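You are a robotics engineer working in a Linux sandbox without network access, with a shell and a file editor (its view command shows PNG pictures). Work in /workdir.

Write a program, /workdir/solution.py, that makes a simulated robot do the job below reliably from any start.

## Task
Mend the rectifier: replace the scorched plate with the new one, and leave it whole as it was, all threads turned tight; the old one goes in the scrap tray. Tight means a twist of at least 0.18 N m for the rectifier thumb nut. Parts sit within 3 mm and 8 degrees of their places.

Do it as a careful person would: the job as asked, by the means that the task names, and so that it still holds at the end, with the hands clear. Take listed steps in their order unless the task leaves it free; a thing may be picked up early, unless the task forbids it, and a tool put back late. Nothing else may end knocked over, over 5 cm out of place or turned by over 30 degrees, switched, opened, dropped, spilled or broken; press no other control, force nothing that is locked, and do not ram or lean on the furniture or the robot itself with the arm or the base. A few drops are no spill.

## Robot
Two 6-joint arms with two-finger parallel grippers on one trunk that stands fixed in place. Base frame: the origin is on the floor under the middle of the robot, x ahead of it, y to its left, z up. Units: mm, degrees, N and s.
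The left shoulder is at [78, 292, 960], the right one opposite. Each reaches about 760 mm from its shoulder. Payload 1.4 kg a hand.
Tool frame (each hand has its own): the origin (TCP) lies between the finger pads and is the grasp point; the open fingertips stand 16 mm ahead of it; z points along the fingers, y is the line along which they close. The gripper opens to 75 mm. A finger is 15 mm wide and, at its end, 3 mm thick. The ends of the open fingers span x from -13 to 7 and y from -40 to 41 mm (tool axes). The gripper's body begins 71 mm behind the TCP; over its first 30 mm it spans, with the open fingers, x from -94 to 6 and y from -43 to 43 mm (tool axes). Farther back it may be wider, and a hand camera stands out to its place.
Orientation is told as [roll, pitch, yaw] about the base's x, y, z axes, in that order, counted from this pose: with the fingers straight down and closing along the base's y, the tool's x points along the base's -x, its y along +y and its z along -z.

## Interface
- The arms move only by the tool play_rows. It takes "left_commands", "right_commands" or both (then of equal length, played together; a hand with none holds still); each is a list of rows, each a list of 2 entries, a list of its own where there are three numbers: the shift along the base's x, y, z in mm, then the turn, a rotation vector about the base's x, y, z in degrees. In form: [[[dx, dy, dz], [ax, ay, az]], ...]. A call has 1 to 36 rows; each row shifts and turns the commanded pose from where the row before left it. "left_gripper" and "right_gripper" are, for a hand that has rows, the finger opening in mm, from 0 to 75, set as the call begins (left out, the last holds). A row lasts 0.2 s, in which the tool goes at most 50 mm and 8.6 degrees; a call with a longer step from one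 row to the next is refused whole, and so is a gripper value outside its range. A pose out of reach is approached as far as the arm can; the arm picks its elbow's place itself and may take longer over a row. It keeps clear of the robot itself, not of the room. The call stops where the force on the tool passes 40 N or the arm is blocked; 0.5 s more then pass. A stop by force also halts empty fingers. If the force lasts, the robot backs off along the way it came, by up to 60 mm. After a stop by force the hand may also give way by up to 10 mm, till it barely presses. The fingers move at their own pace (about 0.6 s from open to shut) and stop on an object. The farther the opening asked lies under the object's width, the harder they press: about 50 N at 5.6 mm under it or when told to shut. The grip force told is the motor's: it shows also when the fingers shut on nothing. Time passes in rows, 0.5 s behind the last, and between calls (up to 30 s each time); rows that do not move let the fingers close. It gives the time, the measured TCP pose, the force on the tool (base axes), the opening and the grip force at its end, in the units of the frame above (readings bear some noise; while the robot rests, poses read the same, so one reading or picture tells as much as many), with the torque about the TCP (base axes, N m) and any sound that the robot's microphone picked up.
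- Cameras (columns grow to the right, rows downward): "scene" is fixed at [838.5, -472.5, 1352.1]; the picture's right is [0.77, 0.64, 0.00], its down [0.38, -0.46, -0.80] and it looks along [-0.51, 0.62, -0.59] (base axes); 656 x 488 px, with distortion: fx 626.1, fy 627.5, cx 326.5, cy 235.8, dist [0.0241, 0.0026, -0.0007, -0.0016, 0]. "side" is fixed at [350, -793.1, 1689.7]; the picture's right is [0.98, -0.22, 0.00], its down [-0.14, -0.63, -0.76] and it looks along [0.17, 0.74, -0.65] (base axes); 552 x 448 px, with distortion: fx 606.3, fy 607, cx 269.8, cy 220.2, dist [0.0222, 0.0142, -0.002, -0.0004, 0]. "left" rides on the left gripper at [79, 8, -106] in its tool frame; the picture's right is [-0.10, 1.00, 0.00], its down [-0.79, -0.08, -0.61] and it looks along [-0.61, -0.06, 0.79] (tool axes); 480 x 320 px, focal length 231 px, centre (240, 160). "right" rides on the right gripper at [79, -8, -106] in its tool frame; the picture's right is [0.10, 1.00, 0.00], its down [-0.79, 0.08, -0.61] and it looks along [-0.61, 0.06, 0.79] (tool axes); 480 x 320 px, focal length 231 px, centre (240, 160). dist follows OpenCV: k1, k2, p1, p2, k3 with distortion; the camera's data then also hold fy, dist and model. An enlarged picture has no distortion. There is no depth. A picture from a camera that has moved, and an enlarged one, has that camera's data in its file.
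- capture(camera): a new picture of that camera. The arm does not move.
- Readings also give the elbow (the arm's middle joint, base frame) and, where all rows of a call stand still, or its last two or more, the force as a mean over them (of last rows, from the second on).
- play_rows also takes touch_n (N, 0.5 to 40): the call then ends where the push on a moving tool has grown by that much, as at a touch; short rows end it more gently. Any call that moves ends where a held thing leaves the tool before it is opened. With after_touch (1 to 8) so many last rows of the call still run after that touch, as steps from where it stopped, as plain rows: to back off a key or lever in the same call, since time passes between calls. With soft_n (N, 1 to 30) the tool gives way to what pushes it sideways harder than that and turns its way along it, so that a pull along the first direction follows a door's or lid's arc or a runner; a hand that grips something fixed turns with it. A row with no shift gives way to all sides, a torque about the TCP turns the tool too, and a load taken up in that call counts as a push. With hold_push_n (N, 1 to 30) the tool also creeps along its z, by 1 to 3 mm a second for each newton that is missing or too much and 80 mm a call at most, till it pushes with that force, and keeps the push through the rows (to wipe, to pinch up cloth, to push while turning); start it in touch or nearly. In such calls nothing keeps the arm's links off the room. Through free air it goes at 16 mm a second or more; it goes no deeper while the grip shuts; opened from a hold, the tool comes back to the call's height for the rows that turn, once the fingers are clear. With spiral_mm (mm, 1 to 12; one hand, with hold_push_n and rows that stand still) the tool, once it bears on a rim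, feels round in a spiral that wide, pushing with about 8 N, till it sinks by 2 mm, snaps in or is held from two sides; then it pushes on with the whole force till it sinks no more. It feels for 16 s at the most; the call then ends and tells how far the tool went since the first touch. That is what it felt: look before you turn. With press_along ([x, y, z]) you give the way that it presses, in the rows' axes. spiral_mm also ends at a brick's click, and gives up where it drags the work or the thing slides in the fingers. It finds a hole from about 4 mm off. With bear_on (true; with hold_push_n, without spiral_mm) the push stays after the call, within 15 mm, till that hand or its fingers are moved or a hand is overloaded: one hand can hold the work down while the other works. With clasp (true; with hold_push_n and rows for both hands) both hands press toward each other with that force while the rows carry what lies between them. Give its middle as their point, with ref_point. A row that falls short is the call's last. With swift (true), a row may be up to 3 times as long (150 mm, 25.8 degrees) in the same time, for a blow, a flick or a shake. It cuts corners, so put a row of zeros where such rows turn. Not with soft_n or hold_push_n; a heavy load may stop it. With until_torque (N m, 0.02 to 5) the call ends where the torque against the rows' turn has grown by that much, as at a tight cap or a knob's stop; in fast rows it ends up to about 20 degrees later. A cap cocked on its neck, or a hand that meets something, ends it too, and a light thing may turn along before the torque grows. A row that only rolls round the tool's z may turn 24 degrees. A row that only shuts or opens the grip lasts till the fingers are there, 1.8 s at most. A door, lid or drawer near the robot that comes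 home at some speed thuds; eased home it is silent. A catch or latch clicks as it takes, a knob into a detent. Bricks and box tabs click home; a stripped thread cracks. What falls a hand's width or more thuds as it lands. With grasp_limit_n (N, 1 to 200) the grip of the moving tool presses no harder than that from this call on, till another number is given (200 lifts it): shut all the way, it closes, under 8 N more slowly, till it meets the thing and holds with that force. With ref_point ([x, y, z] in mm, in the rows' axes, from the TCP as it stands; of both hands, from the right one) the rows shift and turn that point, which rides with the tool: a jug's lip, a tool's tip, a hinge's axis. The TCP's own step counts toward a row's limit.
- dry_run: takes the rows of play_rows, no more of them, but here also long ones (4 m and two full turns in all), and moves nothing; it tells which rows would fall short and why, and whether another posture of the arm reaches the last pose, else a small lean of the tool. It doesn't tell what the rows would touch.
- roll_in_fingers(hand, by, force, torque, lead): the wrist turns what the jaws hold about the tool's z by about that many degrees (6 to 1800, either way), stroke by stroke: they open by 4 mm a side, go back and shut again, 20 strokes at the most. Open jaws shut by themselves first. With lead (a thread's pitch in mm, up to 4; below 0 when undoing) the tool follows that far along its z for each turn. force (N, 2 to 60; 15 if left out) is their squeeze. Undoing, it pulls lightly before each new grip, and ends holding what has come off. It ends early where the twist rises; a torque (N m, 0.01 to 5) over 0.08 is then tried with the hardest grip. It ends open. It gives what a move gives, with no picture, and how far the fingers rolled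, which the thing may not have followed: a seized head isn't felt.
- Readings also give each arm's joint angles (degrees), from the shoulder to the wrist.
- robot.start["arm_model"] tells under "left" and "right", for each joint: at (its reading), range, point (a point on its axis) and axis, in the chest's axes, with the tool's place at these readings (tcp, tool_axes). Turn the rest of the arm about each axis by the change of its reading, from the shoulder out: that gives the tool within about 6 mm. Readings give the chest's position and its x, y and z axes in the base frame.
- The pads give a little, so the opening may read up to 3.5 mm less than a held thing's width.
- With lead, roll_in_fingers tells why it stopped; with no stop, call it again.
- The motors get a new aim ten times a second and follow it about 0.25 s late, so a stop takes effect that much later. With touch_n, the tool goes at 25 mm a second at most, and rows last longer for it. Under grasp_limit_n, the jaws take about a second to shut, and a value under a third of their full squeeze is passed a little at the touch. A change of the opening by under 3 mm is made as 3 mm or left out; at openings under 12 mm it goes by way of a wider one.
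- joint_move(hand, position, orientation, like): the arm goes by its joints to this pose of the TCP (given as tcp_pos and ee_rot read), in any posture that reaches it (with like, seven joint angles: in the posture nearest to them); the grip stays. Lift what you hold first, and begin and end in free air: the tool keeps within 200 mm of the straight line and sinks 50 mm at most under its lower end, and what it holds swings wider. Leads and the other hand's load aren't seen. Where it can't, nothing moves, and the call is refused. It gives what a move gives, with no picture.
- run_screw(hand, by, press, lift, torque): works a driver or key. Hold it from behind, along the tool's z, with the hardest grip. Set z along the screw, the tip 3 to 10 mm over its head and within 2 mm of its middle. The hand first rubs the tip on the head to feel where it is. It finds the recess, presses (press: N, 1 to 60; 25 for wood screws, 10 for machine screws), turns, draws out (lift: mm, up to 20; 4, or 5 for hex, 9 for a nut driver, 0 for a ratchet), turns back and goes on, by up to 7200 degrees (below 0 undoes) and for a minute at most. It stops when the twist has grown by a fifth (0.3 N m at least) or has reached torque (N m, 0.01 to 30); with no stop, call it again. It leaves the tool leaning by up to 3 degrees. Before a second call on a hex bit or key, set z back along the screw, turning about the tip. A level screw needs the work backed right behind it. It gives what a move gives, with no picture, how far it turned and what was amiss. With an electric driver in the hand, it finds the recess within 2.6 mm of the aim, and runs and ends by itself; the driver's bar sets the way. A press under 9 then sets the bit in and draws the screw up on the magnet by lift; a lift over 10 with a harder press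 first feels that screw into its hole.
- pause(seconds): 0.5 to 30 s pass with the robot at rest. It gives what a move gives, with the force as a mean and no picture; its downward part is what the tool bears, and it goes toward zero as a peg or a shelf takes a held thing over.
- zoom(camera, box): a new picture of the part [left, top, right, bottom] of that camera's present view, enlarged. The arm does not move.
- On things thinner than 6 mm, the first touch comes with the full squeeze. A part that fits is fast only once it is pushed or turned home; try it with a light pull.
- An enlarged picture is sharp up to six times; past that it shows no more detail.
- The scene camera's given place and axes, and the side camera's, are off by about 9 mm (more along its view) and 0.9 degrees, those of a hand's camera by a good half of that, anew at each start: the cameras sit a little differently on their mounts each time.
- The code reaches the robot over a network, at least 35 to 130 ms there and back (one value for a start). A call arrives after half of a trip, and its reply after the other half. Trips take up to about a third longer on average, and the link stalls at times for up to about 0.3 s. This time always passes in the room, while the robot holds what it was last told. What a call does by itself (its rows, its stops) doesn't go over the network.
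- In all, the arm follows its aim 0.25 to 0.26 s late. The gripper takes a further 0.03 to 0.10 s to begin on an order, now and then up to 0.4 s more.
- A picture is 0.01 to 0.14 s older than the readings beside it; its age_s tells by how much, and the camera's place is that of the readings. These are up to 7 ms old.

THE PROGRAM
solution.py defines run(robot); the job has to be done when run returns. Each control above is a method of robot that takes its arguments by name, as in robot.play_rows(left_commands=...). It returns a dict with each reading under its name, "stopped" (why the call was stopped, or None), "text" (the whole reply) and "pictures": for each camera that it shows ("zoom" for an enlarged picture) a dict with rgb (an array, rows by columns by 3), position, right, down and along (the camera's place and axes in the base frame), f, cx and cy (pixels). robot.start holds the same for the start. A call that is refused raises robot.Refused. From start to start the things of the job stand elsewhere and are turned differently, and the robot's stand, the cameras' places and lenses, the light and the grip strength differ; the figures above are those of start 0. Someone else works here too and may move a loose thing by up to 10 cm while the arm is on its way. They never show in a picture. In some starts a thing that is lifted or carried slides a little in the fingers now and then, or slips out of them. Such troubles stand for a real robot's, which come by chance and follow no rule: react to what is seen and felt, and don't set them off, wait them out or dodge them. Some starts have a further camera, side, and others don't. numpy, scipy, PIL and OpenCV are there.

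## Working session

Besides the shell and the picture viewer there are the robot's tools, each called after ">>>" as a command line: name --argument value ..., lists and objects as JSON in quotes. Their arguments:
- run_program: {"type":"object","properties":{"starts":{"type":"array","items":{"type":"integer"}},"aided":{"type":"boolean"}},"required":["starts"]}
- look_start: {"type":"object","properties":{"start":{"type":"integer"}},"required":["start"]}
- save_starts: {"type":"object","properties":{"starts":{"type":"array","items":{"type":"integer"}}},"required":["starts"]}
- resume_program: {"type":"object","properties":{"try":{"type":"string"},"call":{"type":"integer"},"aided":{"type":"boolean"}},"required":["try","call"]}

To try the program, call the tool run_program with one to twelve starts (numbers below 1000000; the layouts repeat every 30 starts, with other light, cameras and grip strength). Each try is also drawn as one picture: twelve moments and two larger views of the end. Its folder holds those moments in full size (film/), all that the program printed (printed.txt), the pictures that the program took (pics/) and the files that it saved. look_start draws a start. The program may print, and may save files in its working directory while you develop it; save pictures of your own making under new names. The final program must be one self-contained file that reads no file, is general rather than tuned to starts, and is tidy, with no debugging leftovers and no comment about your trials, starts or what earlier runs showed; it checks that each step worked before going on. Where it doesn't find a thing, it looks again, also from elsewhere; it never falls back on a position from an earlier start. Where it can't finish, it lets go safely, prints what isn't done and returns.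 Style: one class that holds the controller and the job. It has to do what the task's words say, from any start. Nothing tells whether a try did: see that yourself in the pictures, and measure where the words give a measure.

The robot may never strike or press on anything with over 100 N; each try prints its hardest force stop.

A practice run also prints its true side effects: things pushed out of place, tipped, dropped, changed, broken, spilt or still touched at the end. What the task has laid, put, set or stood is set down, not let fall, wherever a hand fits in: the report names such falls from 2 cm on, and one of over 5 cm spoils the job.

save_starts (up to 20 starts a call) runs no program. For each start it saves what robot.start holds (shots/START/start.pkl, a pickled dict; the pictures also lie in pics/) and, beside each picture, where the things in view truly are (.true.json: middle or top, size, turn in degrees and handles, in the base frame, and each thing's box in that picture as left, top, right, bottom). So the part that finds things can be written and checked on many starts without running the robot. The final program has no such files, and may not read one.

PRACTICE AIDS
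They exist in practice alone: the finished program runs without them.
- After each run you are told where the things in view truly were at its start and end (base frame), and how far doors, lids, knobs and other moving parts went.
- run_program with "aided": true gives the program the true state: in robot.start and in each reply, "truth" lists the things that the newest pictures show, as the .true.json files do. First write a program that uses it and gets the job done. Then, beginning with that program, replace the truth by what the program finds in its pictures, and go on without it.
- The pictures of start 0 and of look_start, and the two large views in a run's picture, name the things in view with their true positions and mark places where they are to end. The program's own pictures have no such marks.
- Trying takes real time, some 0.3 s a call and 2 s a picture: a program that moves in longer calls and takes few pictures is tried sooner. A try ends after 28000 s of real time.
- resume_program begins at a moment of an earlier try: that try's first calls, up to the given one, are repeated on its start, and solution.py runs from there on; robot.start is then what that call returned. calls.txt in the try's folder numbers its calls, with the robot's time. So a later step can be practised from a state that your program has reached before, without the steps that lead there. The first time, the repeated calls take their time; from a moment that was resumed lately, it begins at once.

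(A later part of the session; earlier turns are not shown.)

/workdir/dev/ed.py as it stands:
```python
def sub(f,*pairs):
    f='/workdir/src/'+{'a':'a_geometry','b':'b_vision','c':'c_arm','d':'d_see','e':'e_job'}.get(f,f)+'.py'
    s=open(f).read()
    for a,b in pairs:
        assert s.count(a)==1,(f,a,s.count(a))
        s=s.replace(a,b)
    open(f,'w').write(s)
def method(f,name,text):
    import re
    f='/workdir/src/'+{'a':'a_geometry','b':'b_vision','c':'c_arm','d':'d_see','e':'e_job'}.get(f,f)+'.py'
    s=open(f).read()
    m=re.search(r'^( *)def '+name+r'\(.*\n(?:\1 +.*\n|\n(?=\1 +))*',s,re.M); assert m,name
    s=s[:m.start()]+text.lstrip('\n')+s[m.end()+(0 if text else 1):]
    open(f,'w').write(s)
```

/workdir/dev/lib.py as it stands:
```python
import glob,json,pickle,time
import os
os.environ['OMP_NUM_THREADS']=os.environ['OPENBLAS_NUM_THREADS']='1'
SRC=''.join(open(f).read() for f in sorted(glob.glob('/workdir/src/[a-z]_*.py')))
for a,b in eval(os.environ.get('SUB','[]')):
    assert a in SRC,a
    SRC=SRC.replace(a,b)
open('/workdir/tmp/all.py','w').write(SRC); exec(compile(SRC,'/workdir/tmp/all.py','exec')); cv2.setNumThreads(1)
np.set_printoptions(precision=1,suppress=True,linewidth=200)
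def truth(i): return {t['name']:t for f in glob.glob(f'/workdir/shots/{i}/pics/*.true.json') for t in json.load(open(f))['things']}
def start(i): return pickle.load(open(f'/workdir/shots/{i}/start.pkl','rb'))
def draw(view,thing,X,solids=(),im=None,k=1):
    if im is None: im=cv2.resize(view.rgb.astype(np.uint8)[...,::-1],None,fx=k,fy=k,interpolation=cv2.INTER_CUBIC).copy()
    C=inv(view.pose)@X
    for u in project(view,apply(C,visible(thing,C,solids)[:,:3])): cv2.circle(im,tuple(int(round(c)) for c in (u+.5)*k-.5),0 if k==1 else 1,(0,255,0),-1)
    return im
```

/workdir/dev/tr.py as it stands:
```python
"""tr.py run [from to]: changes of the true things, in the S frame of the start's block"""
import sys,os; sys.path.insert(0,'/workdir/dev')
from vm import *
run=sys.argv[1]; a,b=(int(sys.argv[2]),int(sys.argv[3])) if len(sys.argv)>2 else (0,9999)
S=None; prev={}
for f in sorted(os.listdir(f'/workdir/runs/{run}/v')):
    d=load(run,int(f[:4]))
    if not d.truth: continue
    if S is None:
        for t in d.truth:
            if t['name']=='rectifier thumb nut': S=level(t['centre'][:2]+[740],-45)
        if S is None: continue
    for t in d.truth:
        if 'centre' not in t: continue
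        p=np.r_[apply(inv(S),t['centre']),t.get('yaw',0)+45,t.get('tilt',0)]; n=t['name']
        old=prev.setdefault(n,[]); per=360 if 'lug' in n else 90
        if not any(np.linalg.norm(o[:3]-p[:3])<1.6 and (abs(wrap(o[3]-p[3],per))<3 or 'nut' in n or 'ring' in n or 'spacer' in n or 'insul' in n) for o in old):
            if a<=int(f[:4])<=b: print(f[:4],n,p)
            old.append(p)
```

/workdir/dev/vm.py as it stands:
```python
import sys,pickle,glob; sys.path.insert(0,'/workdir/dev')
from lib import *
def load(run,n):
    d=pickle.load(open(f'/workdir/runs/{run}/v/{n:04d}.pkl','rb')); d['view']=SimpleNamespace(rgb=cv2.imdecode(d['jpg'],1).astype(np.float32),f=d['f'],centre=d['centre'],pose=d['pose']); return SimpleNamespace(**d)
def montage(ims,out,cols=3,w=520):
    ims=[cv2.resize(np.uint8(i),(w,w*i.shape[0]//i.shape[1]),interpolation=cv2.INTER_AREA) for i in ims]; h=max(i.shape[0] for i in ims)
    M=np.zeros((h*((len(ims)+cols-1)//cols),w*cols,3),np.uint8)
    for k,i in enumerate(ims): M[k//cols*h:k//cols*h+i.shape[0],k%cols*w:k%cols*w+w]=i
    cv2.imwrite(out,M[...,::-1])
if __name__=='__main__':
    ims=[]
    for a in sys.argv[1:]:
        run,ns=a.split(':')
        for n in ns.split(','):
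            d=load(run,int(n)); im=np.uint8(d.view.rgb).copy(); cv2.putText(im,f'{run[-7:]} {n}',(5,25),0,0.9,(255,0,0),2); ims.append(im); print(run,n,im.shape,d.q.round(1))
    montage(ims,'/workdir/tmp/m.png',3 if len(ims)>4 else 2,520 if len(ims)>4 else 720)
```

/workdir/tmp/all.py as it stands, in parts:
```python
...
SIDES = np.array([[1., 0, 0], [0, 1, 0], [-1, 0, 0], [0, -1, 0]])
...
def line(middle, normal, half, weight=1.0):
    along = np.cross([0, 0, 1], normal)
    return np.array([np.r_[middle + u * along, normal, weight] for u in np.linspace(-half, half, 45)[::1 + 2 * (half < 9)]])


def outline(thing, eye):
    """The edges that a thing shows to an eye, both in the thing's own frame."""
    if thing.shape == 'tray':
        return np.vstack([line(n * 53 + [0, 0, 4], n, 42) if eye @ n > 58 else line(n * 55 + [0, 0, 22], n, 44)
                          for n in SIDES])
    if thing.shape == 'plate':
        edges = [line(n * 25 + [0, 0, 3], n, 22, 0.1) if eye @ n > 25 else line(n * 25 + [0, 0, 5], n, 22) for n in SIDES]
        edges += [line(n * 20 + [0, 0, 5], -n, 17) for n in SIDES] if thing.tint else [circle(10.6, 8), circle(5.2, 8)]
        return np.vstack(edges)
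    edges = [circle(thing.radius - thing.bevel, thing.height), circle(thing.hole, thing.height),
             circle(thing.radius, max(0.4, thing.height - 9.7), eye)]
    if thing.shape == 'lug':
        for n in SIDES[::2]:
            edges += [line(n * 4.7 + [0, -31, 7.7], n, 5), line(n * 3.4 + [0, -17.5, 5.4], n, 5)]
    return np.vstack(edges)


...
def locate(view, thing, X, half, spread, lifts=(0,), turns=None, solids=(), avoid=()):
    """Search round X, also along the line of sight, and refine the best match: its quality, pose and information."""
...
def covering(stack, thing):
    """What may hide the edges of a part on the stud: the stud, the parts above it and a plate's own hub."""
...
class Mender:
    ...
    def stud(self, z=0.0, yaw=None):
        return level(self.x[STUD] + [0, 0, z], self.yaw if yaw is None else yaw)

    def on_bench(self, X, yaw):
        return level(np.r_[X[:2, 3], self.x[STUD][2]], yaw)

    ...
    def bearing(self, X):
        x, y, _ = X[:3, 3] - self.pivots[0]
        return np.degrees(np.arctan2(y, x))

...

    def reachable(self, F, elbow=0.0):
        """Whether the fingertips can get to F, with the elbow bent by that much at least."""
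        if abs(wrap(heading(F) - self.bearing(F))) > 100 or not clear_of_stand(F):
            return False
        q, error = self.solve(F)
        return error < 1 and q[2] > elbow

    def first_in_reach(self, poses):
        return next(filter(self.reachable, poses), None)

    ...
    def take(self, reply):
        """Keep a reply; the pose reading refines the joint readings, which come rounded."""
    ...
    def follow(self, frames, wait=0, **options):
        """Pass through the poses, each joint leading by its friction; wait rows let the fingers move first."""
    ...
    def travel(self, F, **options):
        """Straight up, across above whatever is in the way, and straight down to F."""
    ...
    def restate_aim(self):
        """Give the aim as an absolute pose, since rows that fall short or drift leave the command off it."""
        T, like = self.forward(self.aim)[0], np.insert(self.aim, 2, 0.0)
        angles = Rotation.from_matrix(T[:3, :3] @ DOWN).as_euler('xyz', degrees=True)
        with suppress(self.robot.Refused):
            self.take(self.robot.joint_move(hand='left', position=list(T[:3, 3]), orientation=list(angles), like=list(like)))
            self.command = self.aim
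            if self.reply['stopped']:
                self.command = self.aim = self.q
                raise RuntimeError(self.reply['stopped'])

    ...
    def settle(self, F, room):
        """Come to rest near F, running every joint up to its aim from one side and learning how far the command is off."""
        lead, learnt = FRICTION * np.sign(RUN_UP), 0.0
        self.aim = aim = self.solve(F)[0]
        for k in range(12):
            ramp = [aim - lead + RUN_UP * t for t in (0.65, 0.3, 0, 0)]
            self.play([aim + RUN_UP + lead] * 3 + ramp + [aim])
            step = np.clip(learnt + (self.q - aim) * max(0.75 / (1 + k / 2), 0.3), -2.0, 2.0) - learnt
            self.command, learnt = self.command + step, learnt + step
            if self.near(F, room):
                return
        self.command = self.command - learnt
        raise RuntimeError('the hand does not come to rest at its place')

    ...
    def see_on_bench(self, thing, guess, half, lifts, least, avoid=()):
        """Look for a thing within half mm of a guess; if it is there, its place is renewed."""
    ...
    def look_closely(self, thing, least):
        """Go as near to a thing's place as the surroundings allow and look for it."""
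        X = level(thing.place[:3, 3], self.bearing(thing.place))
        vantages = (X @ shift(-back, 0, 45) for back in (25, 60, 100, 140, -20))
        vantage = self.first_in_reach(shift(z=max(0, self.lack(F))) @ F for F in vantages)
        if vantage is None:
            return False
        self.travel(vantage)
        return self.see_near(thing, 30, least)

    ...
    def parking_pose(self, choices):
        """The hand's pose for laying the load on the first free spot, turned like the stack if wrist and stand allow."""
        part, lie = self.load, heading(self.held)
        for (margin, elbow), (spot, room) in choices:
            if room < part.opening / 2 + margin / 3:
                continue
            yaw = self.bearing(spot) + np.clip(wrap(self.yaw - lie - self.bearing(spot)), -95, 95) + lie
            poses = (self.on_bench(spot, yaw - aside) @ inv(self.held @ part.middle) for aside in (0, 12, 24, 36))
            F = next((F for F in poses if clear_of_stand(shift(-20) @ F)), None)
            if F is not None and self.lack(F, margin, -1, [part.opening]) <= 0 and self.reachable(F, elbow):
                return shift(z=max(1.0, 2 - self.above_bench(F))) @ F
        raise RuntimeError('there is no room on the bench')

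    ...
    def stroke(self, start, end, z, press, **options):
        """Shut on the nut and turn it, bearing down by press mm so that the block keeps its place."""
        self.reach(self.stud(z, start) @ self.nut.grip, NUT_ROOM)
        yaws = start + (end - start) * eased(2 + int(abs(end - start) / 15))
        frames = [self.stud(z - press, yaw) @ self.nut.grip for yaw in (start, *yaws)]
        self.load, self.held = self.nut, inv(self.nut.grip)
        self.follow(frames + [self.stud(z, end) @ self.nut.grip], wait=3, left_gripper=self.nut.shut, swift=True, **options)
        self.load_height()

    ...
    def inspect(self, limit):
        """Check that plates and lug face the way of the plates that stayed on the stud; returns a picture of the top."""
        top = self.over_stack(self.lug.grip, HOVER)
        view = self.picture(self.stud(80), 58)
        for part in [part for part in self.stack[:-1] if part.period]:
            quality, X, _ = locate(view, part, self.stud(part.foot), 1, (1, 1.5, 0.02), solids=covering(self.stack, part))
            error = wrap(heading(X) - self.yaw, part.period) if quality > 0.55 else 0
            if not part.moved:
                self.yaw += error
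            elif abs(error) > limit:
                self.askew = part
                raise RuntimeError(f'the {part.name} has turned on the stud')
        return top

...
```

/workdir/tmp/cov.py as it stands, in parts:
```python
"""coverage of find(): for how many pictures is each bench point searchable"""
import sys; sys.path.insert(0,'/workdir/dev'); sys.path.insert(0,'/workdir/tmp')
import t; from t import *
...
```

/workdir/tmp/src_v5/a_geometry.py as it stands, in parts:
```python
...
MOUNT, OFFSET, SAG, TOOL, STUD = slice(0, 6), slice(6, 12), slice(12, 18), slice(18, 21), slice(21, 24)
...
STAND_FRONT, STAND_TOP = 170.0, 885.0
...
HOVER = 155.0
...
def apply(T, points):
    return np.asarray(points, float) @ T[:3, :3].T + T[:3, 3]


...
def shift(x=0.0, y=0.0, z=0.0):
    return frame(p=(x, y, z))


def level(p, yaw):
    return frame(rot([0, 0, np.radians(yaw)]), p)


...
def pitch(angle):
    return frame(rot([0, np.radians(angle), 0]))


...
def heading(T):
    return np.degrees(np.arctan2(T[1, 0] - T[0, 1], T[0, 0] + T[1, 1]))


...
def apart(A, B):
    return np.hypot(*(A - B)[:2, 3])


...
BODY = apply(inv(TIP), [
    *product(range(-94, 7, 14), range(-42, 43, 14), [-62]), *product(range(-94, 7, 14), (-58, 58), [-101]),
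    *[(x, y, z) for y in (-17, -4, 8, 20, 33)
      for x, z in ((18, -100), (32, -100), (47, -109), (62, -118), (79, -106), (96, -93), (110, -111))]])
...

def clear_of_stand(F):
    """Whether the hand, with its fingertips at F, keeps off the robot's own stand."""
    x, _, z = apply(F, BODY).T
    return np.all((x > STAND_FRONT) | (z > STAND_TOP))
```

```bash
cd /workdir && python - <<'E'
import sys; sys.path.insert(0,'/workdir/dev')
from ed import *
import re
s=open('src/a_geometry.py').read(); i=s.index('\n\ndef clear_of_stand'); s=s[:i]; open('src/a_geometry.py','w').write(s+'\n\n')
sub('c',('''    def reachable(self, F, elbow=0.0):''','''    def clear_of_robot(self, F):
        """Whether the hand, with its fingertips at F, keeps off the robot's stand and shoulder."""
        points = apply(F, BODY)
        off_stand = (points[:, 0] > STAND_FRONT) | (points[:, 2] > STAND_TOP)
        return np.all(off_stand & (np.linalg.norm(points - self.pivots[1], axis=1) > 70))

    def reachable(self, F, elbow=0.0):'''),('not clear_of_stand(F)','not self.clear_of_robot(F)'))
sub('e',('clear_of_stand(shift(-20) @ F)','self.clear_of_robot(shift(-20) @ F)'))
method('d','find','''
    def vantages(self):
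        """Poses that show the whole bench between them; its near side takes a steeper view."""
        yaw = self.bearing(self.stud())
        poses = [self.stud(HOVER + 5, yaw) @ shift(x, y) for x, y in
                 ((-140, 0), (0, 0), (-130, -130), (0, -130), (-60, 70))]
        for angle in (25, 0, -25):
            ray = level(np.r_[self.pivots[0, :2], self.x[STUD][2] + HOVER], yaw + angle)
            poses.append(self.first_in_reach(ray @ shift(d) @ pitch(20) for d in range(200, 340, 20)))
        return [F for F in poses if F is not None and self.reachable(F)]

    def find(self, thing):
        """Search the bench from several sides, beginning where the thing was last seen."""
        last, mistaken = self.stud() if thing.last is None else thing.last, []
        vantages = sorted(self.vantages(), key=lambda F: apart(F @ shift(110), last))
        for least, vantage in product((0.6, 0.5), vantages):
            self.travel(vantage)
            below = self.on_bench(vantage, heading(vantage))
            guesses = [below @ shift(x, y) for x, y in product((30, 190), (0, -160, 160))]
            for guess in sorted(guesses, key=lambda X: apart(X, last)):
                if self.see_on_bench(thing, guess, 100, (-8, 0, 8, 16, 24), least, mistaken):
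                    if self.look_closely(thing, least):
                        return
                    mistaken.append((thing.place[:3, 3], 15))
                    thing.place = None
                    self.travel(vantage)
        thing.place = None
        raise RuntimeError(f'the {thing.name} was not found')
''')
E
tail -5 src/a_geometry.py | cat -A | cut -c1-60; python tmp/cov.py '[0,16,12,23]' 1
```

```text
            inside = np.hypot(*d.T) < half if np.isscalar(ha
            out |= inside & (t > 2e-3)$
    return out$
$
$
0 pics 48 uncovered 0.9% once 9.8%
11113333221111###1111223677733334222211113542            
1113233331111111#11133335               #22242           
1333334311222224444334444               #222463          
2223334532222334222333333               12446663         
2222344333333312222232333               222488663        
2222444437551113333233222               223366666        
3333444454753323333222212               4433344544       
333343344445433333311122233333559975467865443355444      
322334444433444555333323344455466777544565544335544      
222344444333344532333334534443346455544456554433554      
2235555444444433332234444444322234455544556554433666     
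  35554444444443551111122312222223445554455545333366     
  13333333334443111112221122222222233445546655533324     
16 pics 48 uncovered 11.0% once 4.7%
#21111222222223353355566658976444666432233352222222##### 
  11113333333444443573444               111542222221#### 
    113333333444444422345               ###22222222######
      1222223344444544545               #22224222211#####
       222244444443344565               112446333333#####
        23555443333355677               224446334444#####
        23555444444465566               2446666333331####
         23344444444544665569999967676443336666332221####
           333333344777844446899966678654335554422222####
             44444444554444444675544556554335544222221###
               444334445444454566544555554335554222221###
                 3334545443334565544555554433554422221###
                   44554333333335555455444433666633333###
12 pics 42 uncovered 4.5% once 10.0%
22233344222222232##1233333675533356433223333             
2223444332222334221334444               1111#            
2223443333331122221322333               #####1           
3344444595111122332332332               #####2           
3344334455332333322232222               #####2           
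2334444445333333322121222               ###2244          
2444444334443433111122122               #224444          
55544333334453333332121333334799954655533222422          
55444444445333323333333555434467775666544322333          
33344444444633533444464343333445554444544332233          
233333444447111111122231222223345554444444322332         
  344444444533322222112122222234555444454433223          
    4433334333222211112112222222355554443321112          
23 pics 48 uncovered 3.1% once 5.4%
1221111111323334222223475986111122221###22212222232####  
2233334333333433233335798               222242333332#### 
1333332222333353333466555               1224663344331####
2233322222223443335734445               22246883333331###
2222222222224444531324455               222266666222221##
2211222223334444545344455               2233364544222221#
2111123333334434444534455               66643355544222221
  1111133322334444433455655666789998646755554333554422222
      112222344443333344446556888899743455655443355444333
         223555544444445447944446665554445565544335666633
          33555444444445673344444545655544555453333366642
            343333334444455544443344555554456655333324444
            222234444444443443433333333446546665522222222
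```

```bash
cd /workdir && python dev/tr.py 032_start147 140 182 2>&1 | tail -30 | cut -c1-200; grep -E 'Trouble|bench (pressure|thumb|insul)' runs/032_start147/printed.txt | grep -v ' 100 ' | cut -c1-160
```

```text
0144 rectifier thumb nut [-153.4  -78.5    7.   -65.     0. ]
0157 pressure ring [-116.  -100.4    4.   -52.     0. ]
0168 stack insulator [ -90.5 -140.     4.   -52.     0. ]
0168 pressure ring [ -50.2 -111.     4.   -52.     0. ]
0180 red lug [   7.8 -108.2    4.    -1.     0. ]
0180 pressure ring [ -46. -111.    4.  -52.    0.]
 144  294.0       bench thumb nut 12 True S[-153.6  -80.3    0. ]y-24 -> S[-154.1  -79.     1.2]y-24 q=0.87
 157  319.8       bench pressure ring 12 True S[-117.  -101.7    0. ]y-23 -> S[-116.6 -100.8    0.8]y-23 q=0.94
 168  341.6       bench insulator 12 True S[ -91.7 -142.6    0. ]y-23 -> S[ -90.9 -142.8    0.8]y-23 q=0.91
Trouble: something lies in the way
Trouble: the scorched plate does not show in the tray
 301  615.4       bench insulator 20 True S[ -88.4 -141.9    2.1]y-23 -> S[ -90.1 -142.4    1. ]y-23 q=0.87
 318  648.0       bench pressure ring 20 False S[-114.8 -100.9    1.9]y-23 -> S[-123.3  -89.2    1.9]y-23 q=0.11
 319  648.0       bench pressure ring 60 True S[-114.8 -100.9    1.9]y-23 -> S[ -44.9 -113.6    0.8]y-23 q=0.80
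 321  652.0       bench pressure ring 20 True S[ -44.2 -113.9    0.3]y-23 -> S[ -46.  -114.     1.3]y-23 q=0.93
 342  690.5       bench thumb nut 20 True S[-152.4  -78.7    2. ]y-24 -> S[-153.8  -79.     1.2]y-24 q=0.87
```

```bash
cd /workdir && python dev/vm.py 032_start147:168,180,216,225 && echo ok
```

```text
032_start147 168 (320, 480, 3) [ 52.4  23.  126.8  16.   85.3 -13.9]
032_start147 180 (320, 480, 3) [ 47.2  38.6 100.4  25.3  91.3   3.2]
032_start147 216 (320, 480, 3) [42.1 59.8 54.5 43.6 90.5  0.4]
032_start147 225 (320, 480, 3) [42.2 61.6 50.6 52.4 90.7  0.8]
ok
```

```bash
cd /workdir && ls runs | tr '\n' ' ' | cut -c1-1500; echo; grep -l -E 'left the tool|not in the fingers|shifted in the fingers' runs/02[2-9]_*/printed.txt runs/03*/printed.txt | while read f; do echo "$f: $(grep -E '^ *[0-9]+ .*XX' $f | grep -m1 -E 'left the tool|not in the fingers|shifted in' | cut -c1-220)"; tail -4 $f | grep -E 'mended|Not done'; done
```

```text
003_start3 003_start9 004_start3 005_start1 005_start3 006_start1 006_start3 007_start0 007_start10 007_start3 008_start12 008_start15 008_start16 008_start3 009_start0 009_start12 009_start3 009_start9 010_start12 010_start3 011_start12 011_start3 012_start12 012_start3 013_start12 014_start12 015_start12 016_start12 017_start12 018_start12 019_start3 020_start3 021_start3 022_start3 023_start0 023_start3 023_start5 023_start8 024_start30 024_start32 024_start34 024_start37 024_start38 024_start39 024_start41 024_start42 024_start43 024_start46 024_start49 024_start56 025_start1 025_start3 026_start32 026_start42 026_start43 027_start43 027_start61 027_start64 027_start66 027_start67 027_start68 027_start69 027_start70 027_start74 027_start77 027_start80 027_start81 028_start0 029_start69 029_start77 030_start77 031_start100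 031_start102 031_start106 031_start107 031_start111 031_start117 031_start90 031_start92 031_start93 031_start94 031_start98 031_start99 032_start120 032_start122 032_start124 032_start128 032_start132 032_start136 032_start137 032_start141 032_start143 032_start145 032_start147 032_start149 

runs/024_start34/printed.txt:  268  567.2       XX park plate RuntimeError('the plate has shifted in the fingers') tip S[-162.3  -40.1  127.7]y0 gap 48.8 F [0.2, 0.2, -0.4] T -0.01
runs/024_start38/printed.txt:  163  353.2     XX park red lug RuntimeError('the red lug has shifted in the fingers') tip S[ -81.2 -103.   121.4]y-0 gap 48.2 F [1.1, -0.6, 0.3] T 0.0
runs/024_start41/printed.txt:  139  313.9     XX park red lug RuntimeError('the red lug has shifted in the fingers') tip S[   0.4 -101.6  124.2]y-0 gap 48.2 F [-0.1, 0.4, 0.2] T 0.0
runs/024_start42/printed.txt:  305  636.9     XX put_on plate RuntimeError('the plate has shifted in the fingers') tip S[ 31.1  -3.4 143.5]y-0 gap 48.8 F [2.6, -2.1, 0.3] T 0.02
runs/024_start43/printed.txt:  171  370.9     XX park spacer RuntimeError('stopped in row 12 (left hand): the held thing left the tool; the commanded pose is now the measured one') tip S[ -72.3 -130.5    9.8]y-0 gap 0.0 F [-0.5, -0.2, 0.7] T 0.0
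runs/024_start46/printed.txt:  165  336.3     XX park red lug RuntimeError('the red lug has shifted in the fingers') tip S[   2.7 -102.5  130.1]y-0 gap 48.0 F [0.7, -1.5, 0.6] T 0.01
runs/027_start70/printed.txt:  833 1928.9       XX lift_off  RuntimeError('the part is not in the fingers') tip S[-25.1 -10.7 114.3]y30 gap 7.6 F [-0.3, -0.2, -14.4] T 0.01
Not done: put together, withdraw
runs/027_start77/printed.txt:  126  274.4     XX park thumb nut RuntimeError('stopped in row 15 (left hand): the held thing left the tool; the commanded pose is now the measured one') tip S[ -3.7 -86.4 149.5]y7 gap 0.0 F [3.1, -2.2, 0.5] T -0.02
Not done: take apart, scrap old plate, put together, withdraw
runs/031_start107/printed.txt:  158  365.0     XX park plate RuntimeError('stopped in row 17 (left hand): the held thing left the tool; the commanded pose is now the measured one') tip S[ -44.5 -103.    14.7]y0 gap 42.9 F [-0.1, -0.3, 1.3] T -0.01
Not done: put together, withdraw
runs/031_start117/printed.txt:  191  404.2       XX lift_off  RuntimeError('stopped in row 12 (left hand): the held thing left the tool; the commanded pose is now the measured one') tip S[ -2.6  -0.9 144.8]y30 gap 8.3 F [0.9, 0.4, -2.1] T 0.02
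Not done: put together, withdraw
runs/031_start90/printed.txt:  116  278.6         XX stroke -72.4 37.6 126.9 0 RuntimeError('stopped in row 13 (left hand): the held thing left the tool; the commanded pose is now the measured one') tip S[  4.7  12.9 137.4]y79 gap 16.7 F [0.4, 0.6, 1
The rectifier is mended.
runs/032_start141/printed.txt:  167  362.9     XX park thumb nut RuntimeError('stopped in row 11 (left hand): the held thing left the tool; the commanded pose is now the measured one') tip S[-51.6 -78.4 117.6]y15 gap 18.3 F [0.7, -0.4, -0.3] T -0.02
Not done: take apart, scrap old plate, put together, withdraw
```

```bash
cd /workdir && python - <<'E'
import sys; sys.path.insert(0,'/workdir/dev')
from ed import *
sub('d',('''        vantages = (X @ shift(-back, 0, 45) for back in (25, 60, 100, 140, -20))
''','''        vantages = [X @ shift(-back, 0, 45) for back in (25, 60, 100, 140)] + [X @ shift(10, 0, 70) @ pitch(20)]
'''))
sub('b',('''    return np.array([np.r_[middle + u * along, normal, weight] for u in np.linspace(-half, half, 45)[::1 + 2 * (half < 9)]])
''','''    steps = np.linspace(-half, half, 45)[::3 if half < 9 else 1]
    return np.array([np.r_[middle + u * along, normal, weight] for u in steps])
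'''),('''        edges = [line(n * 25 + [0, 0, 3], n, 22, 0.1) if eye @ n > 25 else line(n * 25 + [0, 0, 5], n, 22) for n in SIDES]
''','''        edges = [line(n * 25 + [0, 0, 3], n, 22, 0.1) if eye @ n > 25 else line(n * 25 + [0, 0, 5], n, 22)
                 for n in SIDES]
'''))
sub('c',('''            self.take(self.robot.joint_move(hand='left', position=list(T[:3, 3]), orientation=list(angles), like=list(like)))
''','''            self.take(self.robot.joint_move(hand='left', position=list(T[:3, 3]), orientation=list(angles),
                                            like=list(like)))
'''),('''"""Come to rest near F, running every joint up to its aim from one side and learning how far the command is off."""''',
'''"""Come to rest near F, running each joint up to its aim from one side and learning the command's offset."""'''))
sub('e',('''"""The hand's pose for laying the load on the first free spot, turned like the stack if wrist and stand allow."""''',
'''"""The hand's pose for laying the load on the first free spot, turned like the stack as far as it can be."""'''),
('''        self.follow(frames + [self.stud(z, end) @ self.nut.grip], wait=3, left_gripper=self.nut.shut, swift=True, **options)
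''','''        frames.append(self.stud(z, end) @ self.nut.grip)
        self.follow(frames, wait=3, left_gripper=self.nut.shut, swift=True, **options)
'''),
('''"""Check that plates and lug face the way of the plates that stayed on the stud; returns a picture of the top."""''',
'''"""Check that plates and lug face the way of the plates that stayed on; returns a picture of the top."""'''),
('''            quality, X, _ = locate(view, part, self.stud(part.foot), 1, (1, 1.5, 0.02), solids=covering(self.stack, part))
''','''            solids = covering(self.stack, part)
            quality, X, _ = locate(view, part, self.stud(part.foot), 1, (1, 1.5, 0.02), solids=solids)
'''))
E
for f in src/*.py; do echo "$f: $(head -2 $f | cat -A | cut -c1-40 | tr '\n' '|') ... $(tail -3 $f | cat -A | cut -c1-30| tr '\n' '|')"; done; cat src/[a-z]_*.py > tmp/f.py; awk 'length>120 {print FNR": "length}' tmp/f.py; python -m pyflakes tmp/f.py; python -m pycodestyle --max-line-length=120 tmp/f.py | head; (python tmp/t.py 'range(0,30,2)' & python tmp/t.py 'range(1,30,2)'; wait) | cut -c1-200
```

```text
src/a_geometry.py: """Replace the scorched plate of a recti|from contextlib import suppress$| ...     return out$|$|$|
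src/b_vision.py: def circle(radius, z, eye=None):$|    """Edge points as rows of place, out| ...     return colour_share(view, |$|$|
src/c_arm.py: class Mender:$|    def __init__(self, robot):$| ...         if self.reply['stopped|            raise RuntimeError|$|
src/d_see.py: $|    # ---- seeing$| ...                  zip(grid[::4,|        self.spots = sorted(sp|                            ap|
src/e_job.py: $|    # ---- handling parts$| ... $|def run(robot):$|    Mender(robot).mend()$|
 1 v3 n686 [ -16 -120] | [ -16 -104][ -56 -104][-96 -88][  24 -104][-152  -96][ -96 -144] tray tilt 8 z 7 j4 46 | 0 0 0 0 0 0 0 arc 130 11s
 0 v3 n741 [ -24 -120] | [ -32 -104][ -72 -104][-112  -80][   8 -104][-168  -96][ 40 -88] tray tilt 14 z 11 j4 29 | 0 0 0 0 0 0 0 arc 100 15s
 3 v3 n857 [   0 -120] | [   0 -104][ -40 -104][  40 -104][ -80 -104][-136  -96][  72 -112] tray tilt 0 z 4 j4 57 | 0 0 0 0 0 0 0 arc 130 8s
 2 v3 n974 [   0 -120] | [   0 -104][ -40 -104][  40 -104][ -80 -104][-136  -96][ 72 -88] tray tilt 20 z 13 j4 48 | 0 0 0 0 0 0 0 arc 130 21s
 5 v3 n815 [   0 -120] | [   0 -104][ -40 -104][  40 -104][ -80 -104][-136  -96][  72 -112] tray tilt 8 z 7 j4 36 | 0 0 0 0 0 0 0 arc 130 20s
 4 v3 n707 [ -16 -120] | [ -16 -104][ -56 -104][-96 -88][  24 -104][-152  -96][ -96 -144] tray tilt 8 z 7 j4 35 | 0 0 0 0 0 0 0 arc 130 16s
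 7 v3 n963 [   0 -120] | [   0 -104][ -40 -104][  40 -104][ -80 -104][-136  -96][ 72 -88] tray tilt 14 z 11 j4 49 | 0 0 0 0 0 0 0 arc 130 15s
 9 v3 n707 [-88 -88] | [ -72 -104][-112  -80][-152  -80][-192  -88][-240  -56][-112 -136] tray tilt 0 z 4 j4 69 | 0 0 -12 0 0 0 0 arc 130 6s
 6 v3 n971 [   0 -120] | [   0 -104][ -40 -104][  40 -104][ -80 -104][-136  -96][ 72 -88] tray tilt 14 z 11 j4 39 | 0 0 0 0 0 0 0 arc 130 10s
11 v3 n793 [ -16 -120] | [ -16 -104][ -56 -104][-96 -88][  24 -104][-152  -96][ -96 -144] tray tilt 20 z 13 j4 35 | 0 0 0 0 0 0 0 arc 130 13s
 8 v3 n950 [ -24 -120] | [ -32 -104][ -72 -104][-112  -80][   8 -104][-168  -96][ 40 -88] tray tilt 26 z 15 j4 30 | 0 0 0 0 0 0 0 arc 100 14s
13 v3 n873 [   0 -120] | [   0 -104][ 56 -96][ -40 -104][ -80 -104][-136  -96][ 88 -56] tray tilt 0 z 4 j4 32 | 0 0 0 0 0 0 0 arc 130 6s
10 v3 n879 [ -16 -120] | [ -16 -104][ -56 -104][-96 -88][  24 -104][-152  -96][ 56 -88] tray tilt 14 z 11 j4 31 | 0 0 -12 0 0 0 0 arc 130 10s
15 v3 n978 [   0 -120] | [   0 -104][ -40 -104][-96 -88][  40 -104][-152  -96][ -80 -144] tray tilt 20 z 13 j4 33 | 0 0 0 0 0 0 0 arc 130 12s
12 v3 n724 [-88 -88] | [ -64 -104][-112  -80][ -24 -104][-152  -96][  32 -112][-104 -136] tray tilt 20 z 13 j4 39 | 0 0 0 0 0 0 0 arc 80 11s
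17 v3 n749 [   0 -120] | [-136  -80][-104 -112][ -72 -144][ -32 -104][  16 -112][  64 -136] tray tilt 0 z 4 j4 43 | 0 0 0 0 -36 -36 -36 arc 130 9s
14 v3 n675 [   0 -120] | [   0 -104][ -40 -104][  40 -104][ -80 -104][-144  -96][ 72 -96] tray tilt 8 z 7 j4 42 | 0 0 -24 0 0 0 0 arc 130 8s
19 v3 n813 [ -16 -120] | [ -16 -104][ -56 -104][-96 -88][  24 -104][-160  -96][ 56 -88] tray tilt 14 z 11 j4 29 | 0 0 -24 0 0 0 0 arc 130 11s
16 v3 n676 [   0 -120] | [-136  -80][-104 -112][ -72 -144][ -32 -104][  16 -112][ 64 -88] tray tilt 8 z 7 j4 44 | 0 0 0 0 -36 -36 -36 arc 130 10s
18 v3 n897 [   0 -120] | [   0 -104][ -40 -104][  40 -104][ -80 -104][-136  -96][  72 -112] tray tilt 0 z 4 j4 37 | 0 0 0 0 0 0 0 arc 130 6s
21 v3 n700 [-80 -96] | [ -64 -104][-104  -96][ -24 -104][-144  -96][  32 -112][ -88 -152] tray tilt 20 z 13 j4 34 | 0 0 0 0 0 0 0 arc 85 12s
20 v3 n853 [   0 -120] | [   0 -104][ 56 -96][ -40 -104][ -80 -104][-136  -96][  96 -112] tray tilt 0 z 4 j4 36 | 0 0 0 0 0 0 0 arc 130 6s
23 v3 n944 [   0 -120] | [   0 -104][ 56 -96][ -40 -104][ -80 -104][-136  -96][ 96 -80] tray tilt 0 z 4 j4 24 | 0 0 0 0 0 0 0 arc 130 7s
22 v3 n769 [   0 -120] | [   0 -104][ -40 -104][-96 -88][  40 -128][-152  -96][ -80 -144] tray tilt 8 z 7 j4 39 | 0 0 0 0 0 0 0 arc 130 8s
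25 v3 n751 [   0 -120] | [   0 -104][ -40 -104][  40 -104][ -80 -104][-144  -96][ 72 -88] tray tilt 0 z 4 j4 36 | 0 0 -24 0 0 0 0 arc 130 6s
24 v3 n776 [   0 -120] | [   0 -104][ -40 -104][  40 -104][ -80 -104][-144  -96][ 72 -88] tray tilt 0 z 4 j4 34 | 0 0 -24 0 0 0 0 arc 130 6s
27 v3 n727 [   0 -120] | [-136  -80][-104 -112][ -72 -144][ -32 -104][  16 -128][ 64 -88] tray tilt 0 z 4 j4 26 | 0 0 0 0 -36 -36 -36 arc 130 5s
29 v3 n746 [   0 -120] | [   0 -104][ 56 -96][ -40 -104][ -80 -104][-136  -96][ 88 -56] tray tilt 0 z 4 j4 27 | 0 0 0 0 0 0 0 arc 130 4s
26 v3 n737 [   0 -120] | [   0 -104][ -40 -104][  40 -104][ -80 -104][-136  -96][   0 -160] tray tilt 0 z 4 j4 32 | 0 0 0 0 0 0 0 arc 130 5s
28 v3 n810 [   0 -120] | [   0 -104][ -40 -104][  40 -104][ -80 -104][-136  -96][  72 -104] tray tilt 8 z 7 j4 38 | 0 0 0 0 0 0 0 arc 130 5s
python3.13: No module named pyflakes
python3.13: No module named pycodestyle
```

```bash
cd /workdir && sed -i '1{/^$/d}' src/d_see.py && cat src/[a-z]_*.py > solution.py && python -m py_compile solution.py && grep -n -B3 -A2 -- '# ----' solution.py | head -50 && rm -rf tmp/src_v6 && mkdir tmp/src_v6 && cp src/*.py tmp/src_v6/ && cp solution.py tmp/final_v6.py
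```

```text
399-        self.old = self.rest = self.part = self.askew = self.load = self.held = None
400-        self.tight, self.troubles = False, 0
401-
402:    # ---- kinematics
403-
404-    def forward(self, q):
--
503-            lack = np.max(height + above - local[inside, 2], initial=lack)
504-        return lack
505-
506:    # ---- motion
507-
508-    def take(self, reply):
--
629-        if self.reply['stopped']:
630-            raise RuntimeError(self.reply['stopped'])
631-
632:    # ---- seeing
633-
634-    def picture(self, X, half):
--
887-        self.spots = sorted(spots, key=lambda spot:
888-                            apart(spot[0], self.stud()) + max(450, self.distance(spot[0])) + 2 * max(0, 40 - spot[1]))
889-
890:    # ---- handling parts
891-
892-    def holding(self):
--
1132-            self.stack.append(part)
1133-            self.check_seat(part, X)
1134-
1135:    # ---- the thumb nut
1136-
1137-    def nut_arc(self):
--
1230-        self.askew = self.nut
1231-        raise RuntimeError('the thumb nut does not get tight')
1232-
1233:    # ---- the job
1234-
1235-    def look_round(self, views):
```

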